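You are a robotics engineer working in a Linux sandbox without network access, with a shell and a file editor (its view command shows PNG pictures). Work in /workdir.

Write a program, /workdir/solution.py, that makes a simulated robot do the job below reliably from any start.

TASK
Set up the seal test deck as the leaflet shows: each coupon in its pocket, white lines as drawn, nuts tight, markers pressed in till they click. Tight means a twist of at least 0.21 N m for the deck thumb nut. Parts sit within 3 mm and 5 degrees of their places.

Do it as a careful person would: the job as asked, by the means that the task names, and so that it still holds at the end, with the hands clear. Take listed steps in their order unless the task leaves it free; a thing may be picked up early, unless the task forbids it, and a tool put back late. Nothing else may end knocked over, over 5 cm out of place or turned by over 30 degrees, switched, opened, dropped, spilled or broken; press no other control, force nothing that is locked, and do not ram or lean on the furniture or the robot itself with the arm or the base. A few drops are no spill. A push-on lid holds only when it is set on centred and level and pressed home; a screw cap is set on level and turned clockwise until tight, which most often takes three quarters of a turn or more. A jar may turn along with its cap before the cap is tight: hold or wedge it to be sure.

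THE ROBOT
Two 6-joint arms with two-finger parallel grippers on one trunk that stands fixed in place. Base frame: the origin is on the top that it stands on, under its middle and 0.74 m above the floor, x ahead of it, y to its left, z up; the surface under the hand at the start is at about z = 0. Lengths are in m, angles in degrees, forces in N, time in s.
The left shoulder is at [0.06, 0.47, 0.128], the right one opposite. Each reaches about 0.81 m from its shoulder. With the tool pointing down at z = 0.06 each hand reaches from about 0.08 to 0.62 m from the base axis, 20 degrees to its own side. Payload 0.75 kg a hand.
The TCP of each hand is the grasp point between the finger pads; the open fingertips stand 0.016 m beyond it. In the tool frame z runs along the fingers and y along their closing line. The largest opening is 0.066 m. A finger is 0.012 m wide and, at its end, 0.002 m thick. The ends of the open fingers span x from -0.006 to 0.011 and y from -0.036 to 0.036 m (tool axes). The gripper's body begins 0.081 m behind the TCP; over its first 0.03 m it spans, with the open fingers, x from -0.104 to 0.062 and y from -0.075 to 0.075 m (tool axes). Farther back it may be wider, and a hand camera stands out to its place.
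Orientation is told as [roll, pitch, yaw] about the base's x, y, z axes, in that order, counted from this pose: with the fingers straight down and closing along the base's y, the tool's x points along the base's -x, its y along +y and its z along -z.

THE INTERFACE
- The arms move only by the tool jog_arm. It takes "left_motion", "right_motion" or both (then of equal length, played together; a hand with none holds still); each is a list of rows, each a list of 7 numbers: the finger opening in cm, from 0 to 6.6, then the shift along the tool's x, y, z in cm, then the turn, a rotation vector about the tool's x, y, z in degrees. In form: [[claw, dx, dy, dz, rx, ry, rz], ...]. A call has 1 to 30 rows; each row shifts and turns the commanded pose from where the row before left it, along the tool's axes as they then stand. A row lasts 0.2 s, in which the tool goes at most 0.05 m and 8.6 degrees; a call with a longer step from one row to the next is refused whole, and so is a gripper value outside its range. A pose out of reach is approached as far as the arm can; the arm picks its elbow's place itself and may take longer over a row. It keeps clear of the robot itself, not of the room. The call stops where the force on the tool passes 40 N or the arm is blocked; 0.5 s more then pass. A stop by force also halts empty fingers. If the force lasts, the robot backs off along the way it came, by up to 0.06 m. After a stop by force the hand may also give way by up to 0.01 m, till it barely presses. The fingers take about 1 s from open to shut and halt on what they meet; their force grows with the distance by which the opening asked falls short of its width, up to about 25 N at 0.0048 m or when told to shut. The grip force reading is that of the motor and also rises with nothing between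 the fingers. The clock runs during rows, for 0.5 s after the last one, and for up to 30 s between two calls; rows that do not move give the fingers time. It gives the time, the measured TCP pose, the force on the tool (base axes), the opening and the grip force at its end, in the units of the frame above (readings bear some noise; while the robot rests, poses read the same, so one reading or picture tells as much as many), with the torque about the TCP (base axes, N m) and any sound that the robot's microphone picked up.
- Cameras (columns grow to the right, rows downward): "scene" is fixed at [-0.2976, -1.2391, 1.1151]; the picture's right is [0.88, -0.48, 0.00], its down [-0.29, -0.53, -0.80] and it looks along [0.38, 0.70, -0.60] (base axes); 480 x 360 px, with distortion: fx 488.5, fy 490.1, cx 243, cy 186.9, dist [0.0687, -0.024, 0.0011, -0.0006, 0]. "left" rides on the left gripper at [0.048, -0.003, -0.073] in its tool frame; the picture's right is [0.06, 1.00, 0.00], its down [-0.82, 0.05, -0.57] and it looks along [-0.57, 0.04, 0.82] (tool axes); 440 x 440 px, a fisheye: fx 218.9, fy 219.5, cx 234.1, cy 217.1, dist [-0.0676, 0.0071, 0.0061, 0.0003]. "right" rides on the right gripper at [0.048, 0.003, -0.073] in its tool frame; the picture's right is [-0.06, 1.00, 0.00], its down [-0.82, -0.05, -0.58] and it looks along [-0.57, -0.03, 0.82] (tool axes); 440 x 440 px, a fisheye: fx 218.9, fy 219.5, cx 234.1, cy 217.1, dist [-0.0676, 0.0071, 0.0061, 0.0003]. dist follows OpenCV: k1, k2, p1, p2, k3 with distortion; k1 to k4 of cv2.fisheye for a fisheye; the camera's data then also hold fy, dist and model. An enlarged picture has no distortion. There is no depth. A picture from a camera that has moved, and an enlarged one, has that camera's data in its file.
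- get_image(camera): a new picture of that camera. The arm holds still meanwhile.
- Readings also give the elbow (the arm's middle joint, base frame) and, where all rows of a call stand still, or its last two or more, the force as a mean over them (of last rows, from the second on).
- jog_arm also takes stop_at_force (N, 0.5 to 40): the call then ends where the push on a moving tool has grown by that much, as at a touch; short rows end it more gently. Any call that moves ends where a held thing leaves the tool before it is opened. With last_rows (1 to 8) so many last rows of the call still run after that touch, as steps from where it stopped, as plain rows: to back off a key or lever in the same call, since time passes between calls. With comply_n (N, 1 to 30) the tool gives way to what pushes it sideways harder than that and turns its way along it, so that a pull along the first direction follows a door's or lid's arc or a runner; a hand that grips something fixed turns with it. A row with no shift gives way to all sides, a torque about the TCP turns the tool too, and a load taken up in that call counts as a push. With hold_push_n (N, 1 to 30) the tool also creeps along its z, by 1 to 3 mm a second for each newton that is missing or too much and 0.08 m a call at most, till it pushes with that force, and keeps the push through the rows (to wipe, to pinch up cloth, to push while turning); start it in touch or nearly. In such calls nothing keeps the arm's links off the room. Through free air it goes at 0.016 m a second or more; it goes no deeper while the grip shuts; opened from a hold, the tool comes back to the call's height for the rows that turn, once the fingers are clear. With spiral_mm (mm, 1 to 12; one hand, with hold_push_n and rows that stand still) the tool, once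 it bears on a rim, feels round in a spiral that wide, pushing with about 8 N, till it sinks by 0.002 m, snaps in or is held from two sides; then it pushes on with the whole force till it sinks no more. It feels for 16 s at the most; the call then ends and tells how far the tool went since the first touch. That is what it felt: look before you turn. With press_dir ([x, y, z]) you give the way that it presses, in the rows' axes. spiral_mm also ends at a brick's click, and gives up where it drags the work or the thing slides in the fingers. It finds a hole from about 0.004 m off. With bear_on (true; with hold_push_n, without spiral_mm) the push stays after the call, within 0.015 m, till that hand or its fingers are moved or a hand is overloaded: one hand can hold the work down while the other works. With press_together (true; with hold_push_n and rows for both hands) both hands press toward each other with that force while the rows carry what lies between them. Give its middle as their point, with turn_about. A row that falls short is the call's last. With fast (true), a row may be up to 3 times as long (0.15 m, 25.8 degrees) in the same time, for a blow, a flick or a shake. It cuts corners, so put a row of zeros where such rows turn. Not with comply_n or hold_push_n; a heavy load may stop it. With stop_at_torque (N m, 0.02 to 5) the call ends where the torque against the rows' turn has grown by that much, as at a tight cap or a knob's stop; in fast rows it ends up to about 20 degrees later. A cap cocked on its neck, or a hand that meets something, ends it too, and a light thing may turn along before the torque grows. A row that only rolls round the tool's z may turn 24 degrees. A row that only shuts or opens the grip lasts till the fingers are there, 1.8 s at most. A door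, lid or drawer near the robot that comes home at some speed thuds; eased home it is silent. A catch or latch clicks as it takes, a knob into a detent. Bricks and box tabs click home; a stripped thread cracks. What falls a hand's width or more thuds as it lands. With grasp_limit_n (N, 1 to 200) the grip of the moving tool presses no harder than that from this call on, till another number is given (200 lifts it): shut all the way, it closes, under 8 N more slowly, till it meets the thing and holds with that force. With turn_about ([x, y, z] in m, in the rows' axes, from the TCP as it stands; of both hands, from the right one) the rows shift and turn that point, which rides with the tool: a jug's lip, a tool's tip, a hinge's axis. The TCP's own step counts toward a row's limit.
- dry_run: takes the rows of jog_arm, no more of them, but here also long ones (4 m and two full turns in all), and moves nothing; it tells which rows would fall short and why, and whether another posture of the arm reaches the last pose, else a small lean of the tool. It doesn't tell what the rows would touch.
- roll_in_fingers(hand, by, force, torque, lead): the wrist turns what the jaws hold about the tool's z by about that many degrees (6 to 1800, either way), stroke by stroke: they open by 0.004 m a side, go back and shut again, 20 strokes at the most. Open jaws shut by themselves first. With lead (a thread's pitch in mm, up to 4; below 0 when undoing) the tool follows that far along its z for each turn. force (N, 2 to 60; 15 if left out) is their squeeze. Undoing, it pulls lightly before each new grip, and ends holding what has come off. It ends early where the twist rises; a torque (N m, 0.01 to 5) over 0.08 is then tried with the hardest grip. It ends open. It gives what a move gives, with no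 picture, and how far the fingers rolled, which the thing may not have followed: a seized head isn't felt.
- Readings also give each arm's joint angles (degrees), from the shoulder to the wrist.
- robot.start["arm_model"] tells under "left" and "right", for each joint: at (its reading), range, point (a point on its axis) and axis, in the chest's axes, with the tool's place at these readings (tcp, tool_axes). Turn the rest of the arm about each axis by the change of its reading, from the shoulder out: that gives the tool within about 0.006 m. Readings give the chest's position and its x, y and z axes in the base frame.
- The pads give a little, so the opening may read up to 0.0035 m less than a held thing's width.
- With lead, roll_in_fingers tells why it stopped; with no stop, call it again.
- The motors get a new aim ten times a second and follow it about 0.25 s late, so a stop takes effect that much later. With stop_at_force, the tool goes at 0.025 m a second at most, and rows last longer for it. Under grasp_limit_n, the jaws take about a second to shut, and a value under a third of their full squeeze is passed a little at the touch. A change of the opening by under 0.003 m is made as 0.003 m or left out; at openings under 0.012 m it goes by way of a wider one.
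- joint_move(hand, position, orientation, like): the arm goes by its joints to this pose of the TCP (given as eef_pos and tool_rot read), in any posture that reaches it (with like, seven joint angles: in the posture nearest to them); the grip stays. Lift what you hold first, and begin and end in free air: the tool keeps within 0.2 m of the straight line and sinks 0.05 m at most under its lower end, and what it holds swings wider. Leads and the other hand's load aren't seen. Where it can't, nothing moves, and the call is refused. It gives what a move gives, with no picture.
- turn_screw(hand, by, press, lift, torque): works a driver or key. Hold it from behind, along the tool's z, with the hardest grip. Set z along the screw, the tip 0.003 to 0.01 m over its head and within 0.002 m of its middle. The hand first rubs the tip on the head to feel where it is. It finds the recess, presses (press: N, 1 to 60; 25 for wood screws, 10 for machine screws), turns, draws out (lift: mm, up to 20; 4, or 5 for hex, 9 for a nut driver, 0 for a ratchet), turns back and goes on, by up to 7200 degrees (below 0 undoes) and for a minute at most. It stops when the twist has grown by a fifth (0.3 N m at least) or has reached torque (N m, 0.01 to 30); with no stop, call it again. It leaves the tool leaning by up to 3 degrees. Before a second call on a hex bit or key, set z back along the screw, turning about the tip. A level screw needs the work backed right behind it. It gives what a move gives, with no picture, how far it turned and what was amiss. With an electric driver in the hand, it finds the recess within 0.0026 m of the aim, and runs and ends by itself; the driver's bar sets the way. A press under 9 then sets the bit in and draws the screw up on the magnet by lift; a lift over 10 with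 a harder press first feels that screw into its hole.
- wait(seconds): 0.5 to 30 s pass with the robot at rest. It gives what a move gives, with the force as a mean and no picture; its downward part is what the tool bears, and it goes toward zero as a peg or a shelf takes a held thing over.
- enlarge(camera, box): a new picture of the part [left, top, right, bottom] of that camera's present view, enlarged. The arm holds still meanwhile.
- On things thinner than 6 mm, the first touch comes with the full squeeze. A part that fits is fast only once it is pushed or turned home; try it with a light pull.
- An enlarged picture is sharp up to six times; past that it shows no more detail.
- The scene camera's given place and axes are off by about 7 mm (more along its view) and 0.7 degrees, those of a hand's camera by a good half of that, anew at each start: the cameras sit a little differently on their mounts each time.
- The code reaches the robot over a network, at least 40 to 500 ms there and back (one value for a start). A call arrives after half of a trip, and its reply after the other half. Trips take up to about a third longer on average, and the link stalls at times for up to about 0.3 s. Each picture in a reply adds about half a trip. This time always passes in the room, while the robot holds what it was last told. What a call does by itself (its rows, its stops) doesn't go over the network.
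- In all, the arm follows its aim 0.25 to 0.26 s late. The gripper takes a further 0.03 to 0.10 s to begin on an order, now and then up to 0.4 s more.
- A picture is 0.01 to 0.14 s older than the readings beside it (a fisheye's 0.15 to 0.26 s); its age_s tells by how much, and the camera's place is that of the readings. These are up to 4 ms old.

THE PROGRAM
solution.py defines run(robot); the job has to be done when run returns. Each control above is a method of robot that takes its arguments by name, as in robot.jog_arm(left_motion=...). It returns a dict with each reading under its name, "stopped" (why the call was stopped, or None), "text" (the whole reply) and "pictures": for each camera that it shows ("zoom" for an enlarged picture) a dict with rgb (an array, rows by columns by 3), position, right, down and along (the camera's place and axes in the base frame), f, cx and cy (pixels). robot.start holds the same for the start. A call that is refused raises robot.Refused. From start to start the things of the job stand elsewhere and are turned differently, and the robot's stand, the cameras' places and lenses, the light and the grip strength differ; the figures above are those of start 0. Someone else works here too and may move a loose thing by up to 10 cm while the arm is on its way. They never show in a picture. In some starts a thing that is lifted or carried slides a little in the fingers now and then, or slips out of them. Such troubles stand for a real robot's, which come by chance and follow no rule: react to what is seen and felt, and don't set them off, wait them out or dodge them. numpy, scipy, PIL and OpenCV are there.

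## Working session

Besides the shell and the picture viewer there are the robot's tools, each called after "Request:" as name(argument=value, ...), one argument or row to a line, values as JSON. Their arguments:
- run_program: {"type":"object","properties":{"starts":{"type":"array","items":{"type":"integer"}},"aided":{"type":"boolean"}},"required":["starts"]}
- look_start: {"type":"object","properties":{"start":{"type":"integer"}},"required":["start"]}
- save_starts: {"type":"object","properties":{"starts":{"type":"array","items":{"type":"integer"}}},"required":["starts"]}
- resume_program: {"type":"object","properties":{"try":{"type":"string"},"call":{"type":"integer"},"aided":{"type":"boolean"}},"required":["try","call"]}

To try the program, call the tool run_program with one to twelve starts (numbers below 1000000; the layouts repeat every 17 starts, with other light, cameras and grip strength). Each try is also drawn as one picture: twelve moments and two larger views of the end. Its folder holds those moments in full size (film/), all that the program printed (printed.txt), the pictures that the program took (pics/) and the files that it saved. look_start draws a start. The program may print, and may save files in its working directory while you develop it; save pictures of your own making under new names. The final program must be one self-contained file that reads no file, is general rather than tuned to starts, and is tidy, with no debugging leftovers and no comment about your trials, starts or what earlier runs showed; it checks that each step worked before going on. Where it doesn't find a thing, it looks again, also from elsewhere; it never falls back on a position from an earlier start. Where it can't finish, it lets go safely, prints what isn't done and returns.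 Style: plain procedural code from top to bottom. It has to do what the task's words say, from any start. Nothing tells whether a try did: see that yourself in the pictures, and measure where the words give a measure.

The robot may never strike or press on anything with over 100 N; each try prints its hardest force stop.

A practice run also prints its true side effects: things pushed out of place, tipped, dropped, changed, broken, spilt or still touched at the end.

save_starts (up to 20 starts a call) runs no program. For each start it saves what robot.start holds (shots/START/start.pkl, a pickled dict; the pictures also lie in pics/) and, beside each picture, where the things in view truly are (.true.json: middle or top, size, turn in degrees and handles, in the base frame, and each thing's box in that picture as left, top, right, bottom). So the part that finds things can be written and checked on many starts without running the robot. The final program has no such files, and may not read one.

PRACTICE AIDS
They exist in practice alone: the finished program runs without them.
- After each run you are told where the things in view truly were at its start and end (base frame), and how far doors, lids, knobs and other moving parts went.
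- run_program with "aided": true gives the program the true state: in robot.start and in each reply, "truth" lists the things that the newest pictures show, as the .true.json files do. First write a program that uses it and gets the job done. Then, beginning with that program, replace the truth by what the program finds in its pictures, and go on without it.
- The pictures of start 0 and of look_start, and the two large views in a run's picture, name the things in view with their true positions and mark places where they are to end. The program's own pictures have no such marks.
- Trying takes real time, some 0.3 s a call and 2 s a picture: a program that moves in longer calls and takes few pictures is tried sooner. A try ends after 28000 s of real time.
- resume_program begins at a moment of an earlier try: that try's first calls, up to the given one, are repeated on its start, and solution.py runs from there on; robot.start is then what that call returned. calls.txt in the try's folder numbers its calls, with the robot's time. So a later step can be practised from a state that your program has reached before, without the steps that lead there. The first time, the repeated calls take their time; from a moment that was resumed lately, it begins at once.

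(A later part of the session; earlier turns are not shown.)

```bash
cd /workdir && cat src/a_geom.py src/z_dev.py src/b_shapes.py
```

```text
import cv2
import numpy as np
from scipy.spatial import ConvexHull
from scipy.spatial.transform import Rotation

HANDS = ("left", "right")
EX, EY, EZ = np.eye(3)
TOOL_DOWN = np.diag([-1.0, 1.0, -1.0])
MM = 0.001


# ---------------------------------------------------------------- poses

def unit(v):
    v = np.asarray(v, float)
    return v / np.maximum(np.linalg.norm(v, axis=-1, keepdims=True), 1e-12)


def expm(w):
    return cv2.Rodrigues(np.asarray(w, float).reshape(3, 1))[0]


def logm(R):
    return cv2.Rodrigues(np.ascontiguousarray(R))[0].ravel()


def rot(axis, degrees):
    return expm(np.multiply(axis, np.radians(degrees) / np.linalg.norm(axis)))


def pose(R=np.eye(3), p=(0, 0, 0)):
    T = np.eye(4)
    T[:3, :3], T[:3, 3] = R, p
    return T


def inv(T):
    return pose(T[:3, :3].T, -T[:3, :3].T @ T[:3, 3])


def apply(T, points):
    return np.asarray(points) @ T[:3, :3].T + T[:3, 3]


def shifted(T, d):
    return pose(T[:3, :3], T[:3, 3] + d)


def nudged(T, d):
    """T shifted by d[:3] and turned about its own origin by the rotation vector d[3:]."""
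    return pose(expm(d[3:]) @ T[:3, :3], T[:3, 3] + d[:3])


def gap(A, B):
    """The nudge that takes A to B."""
    return np.r_[B[:3, 3] - A[:3, 3], logm(B[:3, :3] @ A[:3, :3].T)]


def angle(a, b):
    return np.degrees(np.arccos(np.clip(unit(a) @ unit(b), -1, 1)))


def swing(a, b):
    """The smallest rotation that takes direction a to direction b."""
    axis = np.cross(a, b)
    if np.linalg.norm(axis) < 1e-9:
        axis = np.cross(a, [0.3, 0.5, 0.8])
    return rot(axis, angle(a, b))


def heading(v):
    return np.degrees(np.arctan2(v[1], v[0]))


def wrap(degrees, period=360):
    return (degrees + period / 2) % period - period / 2


def tool_axes(yaw, lean=0.0):
    """Fingers down with the camera looking toward yaw; a positive lean points them that way too."""
    return rot(EZ, yaw) @ rot(EY, -lean) @ TOOL_DOWN
from a_geom import *
import pickle, time
DEV = dict(n=0, calls=0, t=0.0, rec=[], f=None, t0=time.time(), quiet=False)
def log(*a, level=1):
    if DEV["quiet"]: return
    if DEV["f"] is None: DEV["f"] = open("log.txt", "w")
    print("[%d %.0fs p%d]" % (DEV["calls"], DEV["t"], DEV["n"]), *a, file=DEV["f"], flush=True)
def remarks(reply):
    return [l for l in reply["text"].split("\n") if not l.startswith(("t:", "left_", "right_", "chest", "left joints", "right joints", "stops so far"))]
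def keep(kind, **k):
    if DEV["quiet"]: return
    with open("rec.pkl", "ab") as f: pickle.dump(dict(kind=kind, n=DEV["n"], call=DEV["calls"], **k), f)
def tag(pic, arm):
    keep("pic", id=pic["id"], hand=arm["hand"], T=pic["T"], q=pic["q"], tool=tool(arm), width=arm["width"], f=pic["f"], c=pic["c"], k=pic["k"])
def seen(name, T, pics, score):
    keep("seen", name=name, T=T, ids=[p["id"] for p in pics], score=score)
class Spy:
    def __init__(self, robot):
        self.r, self.start, self.Refused = robot, robot.start, robot.Refused
    def __getattr__(self, name):
        def call(**k):
            reply = getattr(self.r, name)(**k)
            DEV["calls"] += 1
            DEV["t"] = reply.get("t", DEV["t"])
            for p in (reply.get("pictures") or {}).values():
                DEV["n"] += 1
                p["id"] = DEV["n"]
            if name not in ("get_image", "enlarge"):
                keep("call", name=name, args=k, reply={a: b for a, b in reply.items() if a != "pictures"})
                if name != "dry_run" and remarks(reply): log("   >", name, remarks(reply))
            elif reply.get("truth"): keep("truth", truth=reply["truth"])
            return reply
        return call
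RESUME = None
def save_state(world, arms, step):
    parts = [dict({k: v for k, v in p.items() if k != "model"}, pics=[]) for p in world["parts"]]
    A = {h: {k: v for k, v in a.items() if k != "robot"} for h, a in arms.items()}
    for a in A.values():
        if a["held"] is not None:
            a["held"] = dict(a["held"], model=None, part=[k for k, p in enumerate(world["parts"]) if p is a["held"]["part"]][0])
    keep("state", world=dict(world, parts=parts), arms=A, step=step)
def load_state(robot, MODELS, GRASPS):
    import base64
    r = pickle.loads(base64.b64decode(RESUME))
    world, arms = r["world"], r["arms"]
    DEV["calls"] = r["call"]
    for p in world["parts"]:
        p["model"] = MODELS[p["name"]]
        p.setdefault("pics", [])
        if len(p["doubts"]) != 2 * len(GRASPS[p["model"]["kind"]]): p["doubts"] = np.zeros(2 * len(GRASPS[p["model"]["kind"]]))
    for a in arms.values():
        a["robot"] = robot
        if a["held"] is not None:
            a["held"]["part"] = world["parts"][a["held"]["part"]]
            a["held"]["model"] = a["held"]["part"]["model"]
    return world, arms
from z_dev import *
# ---------------------------------------------------------------- shapes (mm)

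def prism(outline, z0, z1):
    return np.array([(x, y, z) for x, y in outline for z in (z0, z1)], float)


def rect(hx, hy, z, x=0, y=0):
    return [(x - hx, y - hy, z), (x + hx, y - hy, z), (x + hx, y + hy, z), (x - hx, y + hy, z)]


def box(hx, hy, z0, z1, x=0, y=0):
    return np.array(rect(hx, hy, z0, x, y) + rect(hx, hy, z1, x, y), float)


def extrude(profile, half):
    return np.array([(x, y, z) for x, z in profile for y in (-half, half)], float)


def lathe(profile, x=0, y=0, n=28):
    a = np.arange(n) * 2 * np.pi / n
    return np.vstack([np.c_[x + r * np.cos(a), y + r * np.sin(a), np.full(n, z)] for r, z in profile])


def arc(r, z, first, last, n=9):
    return [(r * np.cos(a), z + r * np.sin(a)) for a in np.radians(np.linspace(first, last, n))]


def rounded(hx, hy, r):
    return [(sx * (hx - r) + x, sy * (hy - r) + y)
            for k, (sx, sy) in enumerate([(1, 1), (-1, 1), (-1, -1), (1, -1)]) for x, y in arc(r, 0, 90 * k, 90 * k + 90, 5)]


def strokes(a, b, n1, n2, sharp, spacing):
    """Samples of one edge: place, direction, the normals of its two faces, whether it is a crease, weight."""
    length = np.linalg.norm(b - a)
    n = max(1, int(round(length / spacing)))
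    places = a + (np.arange(n)[:, None] + 0.5) / n * (b - a)
    return np.c_[places * MM, np.tile(np.r_[unit(b - a), n1, n2, sharp, length / n / spacing], (n, 1))]


def shape(solids, drawings=(), spacing=2.0, **more):
    """A model made of convex solids (lists of corners) and of closed lines drawn on them (corners, normal)."""
    edges, planes = [], []
    for corners in solids:
        hull = ConvexHull(corners)
        planes.append(np.unique(np.round(hull.equations, 6), axis=0) * [1, 1, 1, MM])
        for i, j in zip(*np.nonzero(hull.neighbors > np.arange(len(hull.neighbors))[:, None])):
            n1, n2 = hull.equations[i, :3], hull.equations[hull.neighbors[i, j], :3]
            if n1 @ n2 < 0.99999:
                edges.append(strokes(*corners[np.delete(hull.simplices[i], j)], n1, n2, n1 @ n2 < 0.88, spacing))
    for corners, normal in drawings:
        corners = np.array(corners, float)
        edges += [strokes(a, b, normal, normal, True, spacing) for a, b in zip(corners, np.roll(corners, 1, 0))]
    return dict(edges=np.vstack(edges), planes=planes, solids=[s * MM for s in solids], **more)


def resting_normals(corners, middle, turns):
    """The directions that point down when a thing lies on a face of its hull, one for each way of lying."""
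    eq = ConvexHull(corners).equations
    heights = -(eq[:, :3] @ middle + eq[:, 3])
    feet = middle + eq[:, :3] * heights[:, None]
    found = []
    for k in np.argsort(heights):
        like = [rot(EZ, turn) @ eq[k, :3] for turn in np.arange(0, 360, 360 / (turns or 24))]
        if (eq[:, :3] @ feet[k] + eq[:, 3]).max() < 0.01 and all(angle(a, b) > 30 for a in like for b in found):
            found.append(eq[k, :3])
    return found


def part(kind, colour, turns, height, solids, drawings=(), spacing=2.0, white=()):
    """A loose part. It looks alike in so many turns about its z (0: in all); height is that of its centre of mass."""
    corners = np.vstack(solids)
    return shape(solids, drawings, spacing, kind=kind, colour=colour, turns=turns, middle=EZ * height * MM,
                 hull=corners[ConvexHull(corners).vertices] * MM, white=np.reshape(white, (-1, 3)) * MM,
                 lines=[np.array(corners) * MM for corners, _ in drawings if kind == "coupon"] + [s * MM for s in solids[2:] if kind == "marker"],
                 rests=resting_normals(corners, EZ * height, turns))


def coupon(colour, turns, body, line=None):
    """A coupon; line gives x and z of both sides of its white line."""
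    solids = [box(23, 23, 0.3, 7.3)] + body
    if line is None:
        return part("coupon", colour, turns, 13, solids)
    x0, z0, x1, z1 = line
    outline = [(x0, -17, z0), (x1, -17, z1), (x1, 17, z1), (x0, 17, z0)]
    return part("coupon", colour, turns, 14, solids, [(outline, unit([z0 - z1, 0, x1 - x0]))],
                white=[((x0 + x1) / 2, y, (z0 + z1) / 2) for y in range(-14, 15, 4)])


def upright(profile):
    return extrude([(-17, 7.3), (17, 7.3)] + profile, 17)


def ring(r, z, normal, x=0, y=0):
    return lathe([(r, z)], x, y, 16), normal


MODELS = dict(
    ramp=coupon("red", 1, [upright([(17, 39.6), (-17, 19.75)])], (12.5, 37.4, 16.5, 39.7)),
    dome=coupon("green", 4, [box(17, 17, 7.3, 19.3), lathe(arc(17, 19, 4, 89))]),
    barrel=coupon("yellow", 2, [upright(arc(17, 20, 0, 180, 15))], (-2.25, 37.3, 2.25, 37.3)),
    step=coupon("purple", 1, [box(17, 17, 7.3, 23.6), box(8.5, 17, 23.6, 38, 8.5)], (11.5, 38.3, 16.25, 38.3)),
    flat=coupon("white", 4, [box(17, 17, 7.3, 30)]),
    groove=coupon("blue", 2, [extrude([(0, 7.3), (x, 7.3), (x, 36), (0, 22)], 17) for x in (17, -17)],
                  (-2.2, 24.3, 2.2, 24.3)),
    ridge=coupon("orange", 2, [upright([(17, 24), (0, 38), (-17, 24)])], (-2.2, 38.4, 2.2, 38.4)),
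    cone=coupon("pink", 4, [box(17, 17, 7.3, 19.5), lathe([(17, 19.5), (3, 38)])]),
    nut=part("nut", "brass", 0, 18, [lathe([(8.1, 0), (8.1, 16)]), lathe([(14.1, 16), (14.1, 27)])],
             [ring(4.3, 26.2, EZ), ring(5.2, 27, EZ), ring(4.3, 0.8, -EZ), ring(5.2, 0, -EZ)], 1.5),
    marker=part("marker", "black", 0, 30, [lathe([(6.9, 7), (6.9, 34.6), (3.3, 41.5)]), lathe([(2.9, 0), (3.7, 1.5), (3.7, 7)], n=20),
                                           lathe(arc(9.4, 48, -89, 89, 15))], (), 1.5, box(3, 3, 46, 52)),
    bar=part("bar", "black", 2, 11, [prism(rounded(157, 15, 6), 0, 10), box(25, 6.7, 10, 52)], (), 3.0))
for edge in MODELS["bar"]["edges"]:
    edge[13] *= 0.3 if abs(edge[3]) > 0.99 and edge[2] < 0.0125 else 2

DECK_FEET, DECK_TOP, POCKET_FLOOR = 2, 18, 10
POCKETS = [(x, y) for x in (34, -34) for y in (87, 29, -29, -87)]
STUDS = [(0, 142), (0, -142)]
MARKER_HOLES = [(54, 142), (-54, -142)]
LABEL_X = -69
HOLE_RIMS = [ring(r, z, EZ, x, y) for x, y in MARKER_HOLES for r, z in ((5.3, DECK_TOP), (4.4, 17.1))]
HOLES = shape([], HOLE_RIMS, 1.0)
DECK = shape([prism(rounded(78, 165, 6.5), -DECK_FEET, 17.7)] + [lathe([(4, 18), (4, 38), (3, 39)], x, y, 16) for x, y in STUDS],
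             [(rect(6, 55, 18.3, LABEL_X), EZ)]
             + [(rect(h, h, z, x, y), EZ) for x, y in POCKETS for h, z in ((24.6, DECK_TOP), (23.4, 16.8), (23.4, POCKET_FLOOR))]
             + HOLE_RIMS, 3.0, kind="deck")

FURNITURE = dict(
    left_board=shape([box(130, 120, 0, 8)] + [lathe([(10, 8), (10, 22)], x, -84.5, 12) for x in (61, -39.5)]
                     + [lathe([(4, 8), (4, 17)], -80, y, 8) for y in (1, 72)], (), 6),
    right_board=shape([box(130, 120, 0, 8), box(90, 9, 8, 16, 0, -85)], (), 6),
    hose_board=shape([box(153, 107, 0, 8), box(134, 86, 8, 21, 7, -8)], (), 6),
    tote=shape([np.array(rect(146, 103.5, 0) + rect(150, 107.5, 90))], [(rect(146, 103.5, 90), EZ)], 6),
    leaflet=shape([np.array(rect(96.5, 210, 0) + rect(1, 210, 265))], (), 6))

# A finger in the tool frame, section by section: z, least and greatest x, inner and outer face from half the opening.
FINGER = np.array([[16, -1.5, 8.4, 0, 1.4], [-35.15, -19.4, 18.9, 4.84, 23.1], [-46, -30, 30, 5, 32], [-68, -22, 22, 0, 34]])
```

```bash
cd /workdir && cat src/c_vision.py src/d_arm.py src/e_ways.py
```

```text
from b_shapes import *
# ---------------------------------------------------------------- pictures

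def camera_pose(p):
    return pose(Rotation.from_matrix(np.c_[p["right"], p["down"], p["along"]]).as_matrix(), p["position"])


def prepared(p, grey=0):
    """A picture with its lens, its gradients, its tints as against grey and the mask of its usable pixels."""
    pic = dict(rgb=p["rgb"], f=np.array([p["f"], p.get("fy", p["f"])]), c=np.array([p["cx"], p["cy"]]),
               k=p["dist"] if p.get("model") == "fisheye" else None, T=camera_pose(p))
    pic["id"] = p.get("id")  #DEV
    img = cv2.GaussianBlur(np.log(pic["rgb"].astype(np.float32) + 20), (0, 0), 0.8)
    pic["gx"], pic["gy"] = (cv2.Sobel(img, cv2.CV_32F, a, 1 - a, scale=1 / 8) for a in (1, 0))
    r, g, b = np.log(cv2.GaussianBlur(pic["rgb"].astype(np.float32), (0, 0), 0.8) + 4).transpose(2, 0, 1)
    pic["tint"] = np.dstack([r - g, b - g, (r + g + b) / 3]) - np.float32(grey)
    pic["free"] = np.full(img.shape[:2], pic["k"] is None, np.uint8)
    if pic["k"] is not None:
        cv2.circle(pic["free"], tuple(int(x) for x in pic["c"]), 218, 1, -1)
    pic["noise"] = float(np.percentile(np.linalg.norm(pic["gx"], axis=2)[pic["free"] > 0], 35))
    return pic


def project(pic, points):
    X = apply(inv(pic["T"]), points)
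    if pic["k"] is None:
        return X[..., :2] / np.maximum(X[..., 2:], 1e-3) * pic["f"] + pic["c"]
    r = np.maximum(np.linalg.norm(X[..., :2], axis=-1, keepdims=True), 1e-9)
    t = np.minimum(np.arctan2(r, X[..., 2:]), 1.5)
    return X[..., :2] / r * t * np.polyval(np.r_[pic["k"][::-1], 1], t * t) * pic["f"] + pic["c"]


def rays(pic, uv):
    m = (np.asarray(uv, float) - pic["c"]) / pic["f"]
    if pic["k"] is not None:
        r = np.maximum(np.linalg.norm(m, axis=-1, keepdims=True), 1e-9)
        t = np.linspace(0, 1.5, 400)
        m = m / r * np.tan(np.interp(r, t * np.polyval(np.r_[pic["k"][::-1], 1], t * t), t))
    return unit(np.concatenate([m, np.ones_like(m[..., :1])], -1)) @ pic["T"][:3, :3].T


def on_plane(pic, uv, z):
    d = rays(pic, uv)
    return pic["T"][:3, 3] + d * (z - pic["T"][2, 3]) / np.minimum(d[..., 2:], -1e-3)


def sample(img, uv):
    grid = uv.reshape(len(uv), -1, 2).astype(np.float32)
    return cv2.remap(img, grid[..., 0], grid[..., 1], cv2.INTER_LINEAR).reshape(uv.shape[:-1] + img.shape[2:])


def silhouette(pic, solids, T, grow=0):
    """Mask of the pixels that convex solids cover."""
    mask = np.zeros(pic["free"].shape, np.uint8)
    for corners in solids:
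        outline = cv2.convexHull(np.round(project(pic, apply(T, corners)).clip(-5000, 5000) * 8).astype(np.int32))
        cv2.fillConvexPoly(mask, outline, 1, shift=3)
    return cv2.dilate(mask, np.ones((2 * grow + 1, 2 * grow + 1))) if grow else mask


def finger_section(z, opening, side):
    x0, x1, inner, outer = (np.interp(-z, -FINGER[:, 0], FINGER[:, k]) for k in range(1, 5))
    return [(x, side * (opening / 2 + y * MM) / MM, z) for x in np.linspace(x0, x1, 5) for y in (inner, outer)]


def mask_hand(pic, tool, opening):
    """Takes the fingers and their rail out of a picture's usable pixels."""
    levels = np.linspace(16, -68, 13)
    solids = [np.array(finger_section(a, opening, side) + finger_section(b, opening, side)) * MM
              for side in (1, -1) for a, b in zip(levels, levels[1:])]
    solids += [box(21, 8, -80, -64, 0, y) * MM for y in range(-72, 73, 16)]
    ahead = [s for s in solids if apply(inv(pic["T"]) @ tool, s)[:, 2].min() > 0.004]
    pic["free"][silhouette(pic, ahead, tool, 2 + int(pic["f"][0] / 160)) > 0] = 0


def hidden(points, eye, planes, slack):
    """Which points lie behind or inside any of the convex solids, seen from eye."""
    out = np.zeros(len(points), bool)
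    for eq in planes:
        a, b = points @ eq[:, :3].T + eq[:, 3] + slack, eq[:, :3] @ eye + eq[:, 3] + slack
        t = a / np.where(np.abs(a - b) < 1e-12, 1e-12, a - b)
        out |= np.where(a > b, t, 0).max(1).clip(0) < np.where(a <= b, t, 1).min(1).clip(None, 1)
    return out


def hidden_in_deck(points, eye):
    """Which points of the deck its top hides: those low in a pocket that aren't seen through the mouth."""
    x, y, _ = (points + (eye - points) * ((DECK_TOP * MM - points[:, 2:]) / (eye[2] - points[:, 2:]))).T / MM
    through = np.any([(np.abs(x - px) < 24.6) & (np.abs(y - py) < 24.6) for px, py in POCKETS], 0)
    return (np.abs(points[:, 2] - POCKET_FLOOR * MM) < 0.005) & ~through


def visible_edges(model, T, pic, cover=()):
    """The model's edge samples that show in a picture; cover lists (model, pose) of things that may hide them."""
    E = model["edges"]
    eye = apply(inv(T), pic["T"][:3, 3])
    front = [((eye - E[:, :3]) * E[:, k:k + 3]).sum(1) > 0 for k in (6, 9)]
    E = E[np.where(E[:, 12] > 0, front[0] | front[1], front[0] != front[1])]
    if len(E):
        uv = project(pic, apply(T, E[:, :3]))
        E = E[(sample(pic["free"], uv) > 0) & (np.minimum(uv, pic["free"].shape[::-1] - uv).min(1) > 4)]
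    if model is DECK:
        E = E[~hidden_in_deck(E[:, :3], eye) & ~hidden(E[:, :3], eye, model["planes"][1:], 0.0003)]
    else:
        E = E[~hidden(E[:, :3], eye, model["planes"], 0.0003)]
    for other, place in cover:
        E = E[~hidden(apply(inv(place) @ T, E[:, :3]), apply(inv(place), pic["T"][:3, 3]), other["planes"], -0.001)]
    return E


def coloured(model, T, pic):
    """Mask of the pixels that should have a part's own colour."""
    mask = silhouette(pic, model["solids"][:1 if model["kind"] == "marker" else None], T)
    if len(model["white"]) and not hidden(model["white"], apply(inv(T), pic["T"][:3, 3]), model["planes"], 0.0005).all():
        mask[silhouette(pic, model["lines"], T) > 0] = 0
    return mask


def edge_peaks(pic, uv, normal, reach, mask=None):
    """Offsets and strengths of the picture's edges along each normal; weaker where their sides don't agree with the mask."""
    steps = np.arange(-reach, reach + 1.0)
    tangent = normal[:, ::-1] * [-1, 1]
    line = uv[:, None] + steps[None, :, None] * normal[:, None]
    gx, gy = (sum(sample(pic[g], line + k * tangent[:, None]) for k in (-1.5, 0, 1.5)) / 3 for g in ("gx", "gy"))
    nx, ny = normal[:, None, None, 0], normal[:, None, None, 1]
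    across, along = np.linalg.norm(gx * nx + gy * ny, axis=2), np.linalg.norm(gy * nx - gx * ny, axis=2)
    a, b, c = across[:, :-2], across[:, 1:-1], across[:, 2:]
    peak = (b > a) & (b >= c) & (sample(pic["free"], line)[:, 1:-1] > 0)
    offset = steps[1:-1] + np.where(peak, 0.5 * (a - c) / np.minimum(a - 2 * b + c, -1e-9), 0)
    strength = np.where(peak, b - 1.5 * along[:, 1:-1] - 1.5 * pic["noise"], 0).clip(0)
    strength /= strength + 0.02
    if mask is not None:
        side = normal * (2.2 if pic["k"] is not None else 3.5)
        expected = [sample(mask.astype(np.float32), uv + s * side)[:, None] for s in (1, -1)]
        observed = [sample(pic["like"], line[:, 1:-1] + s * side[:, None]) for s in (1, -1)]
        change = ((observed[0] - observed[1]) * (expected[0] - expected[1])).clip(0)
        strength = np.where(peak, np.maximum(strength, change), 0)
        strength *= 1 - pic["trust"] * np.maximum(*[np.abs(e - o) for e, o in zip(expected, observed)])
    best = np.argsort(-strength, 1)[:, :5]
    return np.take_along_axis(offset, best, 1), np.take_along_axis(strength, best, 1)


def belief(mm, degrees):
    """Information matrix of a pose that is known to so many mm and degrees (one number, or one for each axis)."""
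    return np.diag(np.r_[np.ones(3) * mm * MM, np.radians(np.ones(3) * degrees)] ** -2.0)


def fit(model, T, pics, widths, prior, cover=(), anchor=None):
    """Fits a model's edges to pictures, looking so many pixels wide in turn. Gives pose, score and information."""
    anchor = T if anchor is None else anchor
    score, H = 0.0, prior
    for width in widths:
        views = []
        for pic in pics:
            E = visible_edges(model, T, pic, cover)
            if len(E) > 5:
                P = apply(T, E[:, :3])
                uv = project(pic, P)
                D = np.stack([project(pic, P + 1e-5 * e) - uv for e in np.eye(3)], 2) / 1e-5
                tangent = np.einsum("nij,nj->ni", D, E[:, 3:6] @ T[:3, :3].T)
                weight = E[:, 13] * np.linalg.norm(tangent, axis=1) / np.linalg.norm(D, axis=(1, 2)) * 1.41
                normal = unit(tangent)[:, ::-1] * [1, -1]
                g = np.einsum("ni,nij->nj", normal, D)
                views.append((pic, E[:, :3], uv, normal, weight, np.c_[g, np.cross(P - T[:3, 3], g)],
                              *edge_peaks(pic, uv, normal, int(2.5 * width + 3), coloured(model, T, pic) if "like" in pic else None)))
        if not views:
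            return T, 0.0, prior
        for _ in range(4):
            H, b, found, total = prior.copy(), prior @ gap(T, anchor), 0.0, 0.0
            for pic, P, uv, normal, weight, J, offset, strength in views:
                miss = offset - ((project(pic, apply(T, P)) - uv) * normal).sum(1)[:, None]
                like = strength * np.exp(-0.5 * (miss / width) ** 2)
                share = like ** 2 / ((like ** 2).sum(1, keepdims=True) + 0.03) * weight[:, None] / (4 * width ** 2)
                H += J.T @ (J * share.sum(1)[:, None])
                b += J.T @ (share * miss).sum(1)
                found, total = found + like.max(1) @ weight, total + weight.sum()
            T, score = nudged(T, np.linalg.solve(H, b)), found / (total + 5)
    return T, score, H
from c_vision import *
# ---------------------------------------------------------------- the arms

UPPER_ARM, FOREARM, HAND_LENGTH, CROOK = 0.30594, 0.3, 0.1997, 11.31
FLANGE = np.array([[0.0, 0, 1], [0, 1, 0], [-1, 0, 0]])
JOINT_LOW, JOINT_HIGH = np.array([-170, -98, 26, -160, 12, -168]), np.array([170, 67, 160, 160, 122, 168])
OPEN = 0.066


def skeleton(arm, q):
    """Elbow, wrist and tool pose at the six joint angles q."""
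    R = rot(EZ, q[0]) @ rot(EY, q[1] + CROOK)
    elbow = arm["shoulder"] + R[:, 2] * UPPER_ARM
    R = R @ rot(EY, q[2] - CROOK - 90)
    wrist = elbow + R[:, 0] * FOREARM
    R = R @ rot(EX, q[3]) @ rot(EY, q[4]) @ rot(EX, q[5])
    return elbow, wrist, pose(R @ FLANGE, wrist + R[:, 0] * HAND_LENGTH)


def fk(arm, q):
    return skeleton(arm, q)[2]


def ik(arm, T):
    """Joint angles for a tool pose; the arm is stretched toward a pose that lies beyond its reach."""
    w = T[:3, 3] - T[:3, 2] * HAND_LENGTH - arm["shoulder"]
    c = np.clip((w @ w - UPPER_ARM ** 2 - FOREARM ** 2) / (2 * UPPER_ARM * FOREARM), -1, 1)
    bend = np.arccos(c)
    lean = np.arctan2(np.hypot(w[0], w[1]), w[2]) - np.arctan2(FOREARM * np.sin(bend), UPPER_ARM + FOREARM * c)
    W = (rot(EZ, heading(w)) @ rot(EY, np.degrees(lean + bend) - 90)).T @ T[:3, :3] @ FLANGE.T
    return np.r_[heading(w), np.degrees(lean) - CROOK, np.degrees(bend) + CROOK,
                 np.degrees([np.arctan2(W[1, 0], -W[2, 0]), np.arccos(np.clip(W[0, 0], -1, 1)), np.arctan2(W[0, 1], W[0, 2])])]


def joint_room(arm, T):
    """Degrees between the joints and their nearest limit at a true tool pose; negative out of reach."""
    q = ik(arm, T) - arm["offsets"]
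    return min((q - JOINT_LOW).min(), (JOINT_HIGH - q).min())


def tool(arm):
    """Where the tool truly is."""
    return fk(arm, arm["q"] + arm["offsets"])


def read_pose(reply, hand):
    R = Rotation.from_euler("xyz", reply[hand + "_tool_rot"], degrees=True).as_matrix()
    return pose(R @ TOOL_DOWN, reply[hand + "_eef_pos"])


def take_readings(arm, reply):
    arm["q"] = ik(arm, read_pose(reply, arm["hand"]))
    arm["width"] = reply[arm["hand"] + "_gripper_width"]
    arm["force"] = np.array(reply[arm["hand"] + "_wrist_force"])
    arm["clicked"] = arm.get("clicked") or any(line.startswith("heard") and ("snap" in line or "click" in line) for line in reply["text"].split("\n"))
    return reply


def new_arm(robot, hand):
    side = 1 if hand == "left" else -1
    mount = inv(read_pose(robot.start, hand)) @ camera_pose(robot.start["pictures"][hand])
    arm = dict(robot=robot, hand=hand, side=side, shoulder=np.array([0.06, 0.47 * side, 0.128]), given_mount=mount,
               mount=mount, offsets=np.zeros(6), slack=np.zeros(6), opening=OPEN, held=None, grey=np.zeros(3))
    take_readings(arm, robot.start)
    return arm


def jog(arm, rows, **options):
    rows = [[float(x) for x in row] for row in rows]
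    return take_readings(arm, arm["robot"].jog_arm(**{arm["hand"] + "_motion": rows}, **options))


def still(arm, count):
    return [[100 * arm["opening"]] + [0] * 6] * count


def step_row(arm, A, B):
    step = inv(A) @ B
    return np.r_[100 * arm["opening"], 100 * step[:3, 3], np.degrees(logm(step[:3, :3]))]


def paced(arm, way, speed):
    """Joint angles row by row along a way of joint angles, at so many m a row, eased in and out."""
    way = np.vstack([np.linspace(a, b, 2 + int(np.abs(b - a).max() / 4))[:-1] for a, b in zip(way, way[1:])] + [way[-1]])
    poses = [fk(arm, q) for q in way]
    steps = np.array([gap(A, B) for A, B in zip(poses, poses[1:])])
    effort = np.cumsum(np.max([np.linalg.norm(steps[:, :3], axis=1) / speed, np.linalg.norm(steps[:, 3:], axis=1) / 0.12,
                               np.abs(np.diff(way, axis=0)).max(1) / 9], 0) + 1e-9)
    count = int(effort[-1] + min(3, 1 + 4 * effort[-1]))
    pace = np.minimum(np.minimum(np.arange(1, count + 1) / 2, np.arange(count, 0, -1) / 3), 1)
    marks = np.cumsum(pace) / pace.sum() * effort[-1]
    return np.array([np.interp(marks, np.r_[0, effort], column) for column in way.T]).T


def follow(arm, way, speed=0.035, **options):
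    """Moves through true joint angles, leading each joint by its friction. Tells whether it got to the end."""
    first, lead = arm["q"], arm["slack"]
    reach = np.linalg.norm(skeleton(arm, way[-1])[1] - arm["shoulder"])
    friction = np.array([0.2, 1.1 * reach - 0.05, 0.22, 0.08, 0.1, 0.22])
    q, aim, rows = first, fk(arm, first + lead), []
    for goal in paced(arm, [first] + [q - arm["offsets"] for q in way], speed):
        lead = np.clip(lead + 6 * (goal - q), -friction, friction)
        rows.append(step_row(arm, aim, fk(arm, goal + lead)))
        q, aim = goal, fk(arm, goal + lead)
    rows += still(arm, 1)
    for k in range(0, len(rows), 30):
        reply = jog(arm, rows[k:k + 30], **options)
        if reply["stopped"] or "out of reach" in reply["text"]:
            log("  stop", arm["hand"], reply["stopped"], remarks(reply))  #DEV
            arm["slack"] = np.zeros(6)
            return False
    arm["slack"] = np.where(np.abs(q - first) > 3, lead, np.clip(q + lead - arm["q"], -friction, friction))
    return True


def passable(arm, way):
    """Whether the arm can go through these true joint angles without meeting the robot."""
    poses = [fk(arm, arm["q"] + arm["slack"])] + [fk(arm, q - arm["offsets"]) for q in way]
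    rows = [step_row(arm, A, B).tolist() for A, B in zip(poses, poses[1:])]
    return "fall short" not in arm["robot"].dry_run(**{arm["hand"] + "_motion": rows})["text"]


def straight(arm, A, B):
    d = gap(A, B)
    return [ik(arm, nudged(A, d * s)) for s in np.linspace(0, 1, 2 + int(np.linalg.norm(d[:3]) / 0.01))[1:]]


def glide(arm, T, speed=0.02, **options):
    return follow(arm, straight(arm, tool(arm), T), speed, **options)


def settle(arm, T, mm=1.0, tries=5, upright=1.0):
    """Corrects until the readings put the tool within so many mm of T; upright is the share with which height counts.
    Small misses are partly scatter; it doesn't push on against a touch."""
    for left in range(tries, -1, -1):
        miss = gap(tool(arm), T)
        size = max(np.linalg.norm(miss[:3] * [1, 1, upright]) / MM, 1.5 * np.degrees(np.linalg.norm(miss[3:])))
        log("   settle", np.round(miss[:3] / MM, 1), np.round(np.degrees(miss[3:]), 2), level=2)  #DEV
        if size < mm or not left or arm["force"] @ unit(miss[:3]) < -9:
            return size < mm + 2.5
        if not glide(arm, nudged(tool(arm), miss * np.interp(size, (1, 5), (0.55, 0.95))), 0.01):
            return False


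def set_fingers(arm, opening):
    arm["opening"] = float(np.clip(opening, 0, OPEN))
    return jog(arm, still(arm, 3))


def look(arm):
    """A picture of the hand's camera, with its true pose and the fingers masked."""
    pic = prepared(arm["robot"].get_image(camera=arm["hand"])["pictures"][arm["hand"]], arm["grey"])
    pic["q"] = arm["q"] = ik(arm, pic["T"] @ inv(arm["given_mount"]))
    pic["T"] = tool(arm) @ arm["mount"]
    mask_hand(pic, tool(arm), arm["width"])
    tag(pic, arm)  #DEV
    return pic


def enlarge(arm, wide, points, margin=0.008):
    """An enlarged picture of the points, which the wide picture was just taken of; None if they are out of view."""
    uv = project(wide, points)
    middle = (uv.min(0) + uv.max(0)) / 2
    half = max(37, np.ptp(uv, axis=0).max() / 2 + margin * wide["f"][0] / np.linalg.norm(points.mean(0) - wide["T"][:3, 3]))
    if np.linalg.norm(middle - wide["c"]) > 200 or half > 150:
        return None
    middle = np.clip(middle, half, 440 - half)
    reply = arm["robot"].enlarge(camera=arm["hand"], box=[float(x) for x in np.r_[middle - half, middle + half]])
    pic = prepared(reply["pictures"]["zoom"], arm["grey"])
    pic["q"], pic["T"] = wide["q"], wide["T"] @ inv(fk(arm, wide["q"]) @ arm["given_mount"]) @ pic["T"]
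    mask_hand(pic, tool(arm), arm["width"])
    tag(pic, arm)  #DEV
    return pic
from d_arm import *
# ---------------------------------------------------------------- free ways

def lattice(x, y, z, spacing=14):
    """Points on the faces of a box given by its three spans."""
    grid = np.array(np.meshgrid(*[np.linspace(a, b, 2 + int((b - a) / spacing)) for a, b in (x, y, z)])).reshape(3, -1).T
    return grid[((grid == grid.min(0)) | (grid == grid.max(0))).any(1)] * MM


HAND_BODY = np.vstack([lattice((-21, 21), (-75, 75), (-100, -68), 20), lattice((30, 62), (-16, 16), (-100, -72)),
                       lattice((-104, -30), (-35, 35), (-145, -95), 20), lattice((-35, 35), (-40, 40), (-190, -110), 30)])
FINGER_POINTS = np.array([p for z in (16, 13, 9, 5, 0, -6, -12, -19, -27, -35, -46, -57) for p in finger_section(z, 0, 1)]) * MM


def block(T, corners):
    """An obstacle: the box round the corners of a thing at pose T, as the way into its frame and its half sizes."""
    low, high = corners.min(0), corners.max(0)
    return np.c_[inv(T @ pose(p=(low + high) / 2))[:3], (high - low) / 2]


def distances(points, radii, blocks):
    """For each obstacle, its distance from the nearest of some balls."""
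    blocks = np.array(blocks, np.float32)
    d = np.abs(blocks[:, :, :3] @ points.T.astype(np.float32) + blocks[:, :, 3:4]) - blocks[:, :, 4:]
    return (np.sqrt((d.clip(0) ** 2).sum(1)) + d.max(1).clip(None, 0) - radii).min(1)


def clearances(arm, q, opening, blocks, load=np.zeros((0, 3))):
    """For each obstacle, the room that the arm has at joint angles q, with a load given in the tool frame."""
    elbow, wrist, T = skeleton(arm, q)
    finger = FINGER_POINTS + EY * opening / 2
    points = np.vstack([apply(T, np.vstack([finger, finger * [1, -1, 1], load, HAND_BODY])), np.linspace(wrist, elbow, 8)])
    radii = np.repeat([0, 0.008, 0.045], [2 * len(finger) + len(load), len(HAND_BODY), 8])
    return distances(points, radii, blocks)


def raised(arm, T, height):
    """Joint angles that put the tool at least so high over T, drawn in where the arm's reach ends."""
    T = shifted(T, EZ * max(0, height - T[2, 3]))
    reach = T[:3, 3] - T[:3, 2] * HAND_LENGTH - arm["shoulder"]
    T = shifted(T, -unit(reach * [1, 1, 0]) * 1.3 * max(0, np.linalg.norm(reach) - 0.598))
    return np.clip(ik(arm, T), JOINT_LOW + arm["offsets"], JOINT_HIGH + arm["offsets"])


def holding(arm):
    return abs(arm["width"] + 0.001 - arm["held"]["width"]) < 0.0045


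def travel(arm, T, blocks):
    """Takes the tool up, across and down to T, as low as leaves room. Tells whether it arrived."""
    load = np.zeros((0, 3)) if arm["held"] is None else apply(arm["held"]["in_tool"], arm["held"]["model"]["edges"][::12, :3])
    for _ in range(3):
        here = tool(arm)
        ends = np.minimum(*[clearances(arm, ik(arm, P), arm["width"], blocks, load) for P in (here, T)])
        for height in np.arange(min(here[2, 3], T[2, 3]), 0.3, 0.02):
            a, b = raised(arm, here, height), raised(arm, T, height)
            across = np.linspace(a, b, 3 + int(np.abs(b - a).max() / 4))
            wanted = np.minimum(0.025, ends - 0.002) if np.abs(b - a).max() < 8 else 0.025
            if all((clearances(arm, q, arm["width"], blocks, load) > wanted).all() for q in across):
                break
        way = straight(arm, here, fk(arm, a)) + [b] + straight(arm, fk(arm, b), T)
        if follow(arm, way, 0.04 if arm["held"] is None else 0.03):
            return True
        if arm["held"] is not None and not holding(arm):
            break
        follow(arm, [raised(arm, shifted(tool(arm), 0.012 * unit(tool(arm)[:3, 3])), tool(arm)[2, 3] + 0.04)], 0.02)
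    return False


def parking(arm):
    return pose(tool_axes(0), [0.3, 0.47 * arm["side"], 0.24])


def arm_blocks(arm):
    """Obstacles for an arm as it stands: its hand's body, its links and its fingers."""
    elbow, wrist, T = skeleton(arm, arm["q"] + arm["offsets"])
    links = [block(pose(swing(EZ, b - a), a), box(45, 45, -45, 350) * MM) for a, b in ((arm["shoulder"], elbow), (elbow, wrist))]
    return [block(T, HAND_BODY)] + links + [block(T, box(30, 45, -68, 16) * MM)]


def side_pose(arm, other, target, blocks):
    """The pose from which the other hand best sees a target across this hand's line of sight, or None."""
    own, found = unit(target - (tool(arm) @ arm["mount"])[:3, 3]), []
    blocks = np.array(blocks + arm_blocks(arm))
    for yaw in range(0, 360, 15):
        for lean, distance in ((0, 0.17), (15, 0.17), (0, 0.22), (15, 0.22), (15, 0.27)):
            R = tool_axes(yaw, lean)
            sight = R @ rot(EY, -40) @ EZ
            T = pose(R, target - sight * distance - R @ other["mount"][:3, 3])
            if joint_room(other, T) > 6 and clearances(other, ik(other, T), OPEN, blocks).min() > 0.02:
                clear = distances(target - np.outer(np.arange(0.015, distance, 0.005), sight), 0, blocks[:-1]).min()
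                found.append((abs(sight @ own) + distance - 100 * min(clear, 0.008), T))
    return min(found, key=lambda item: item[0])[1] if found else None
```

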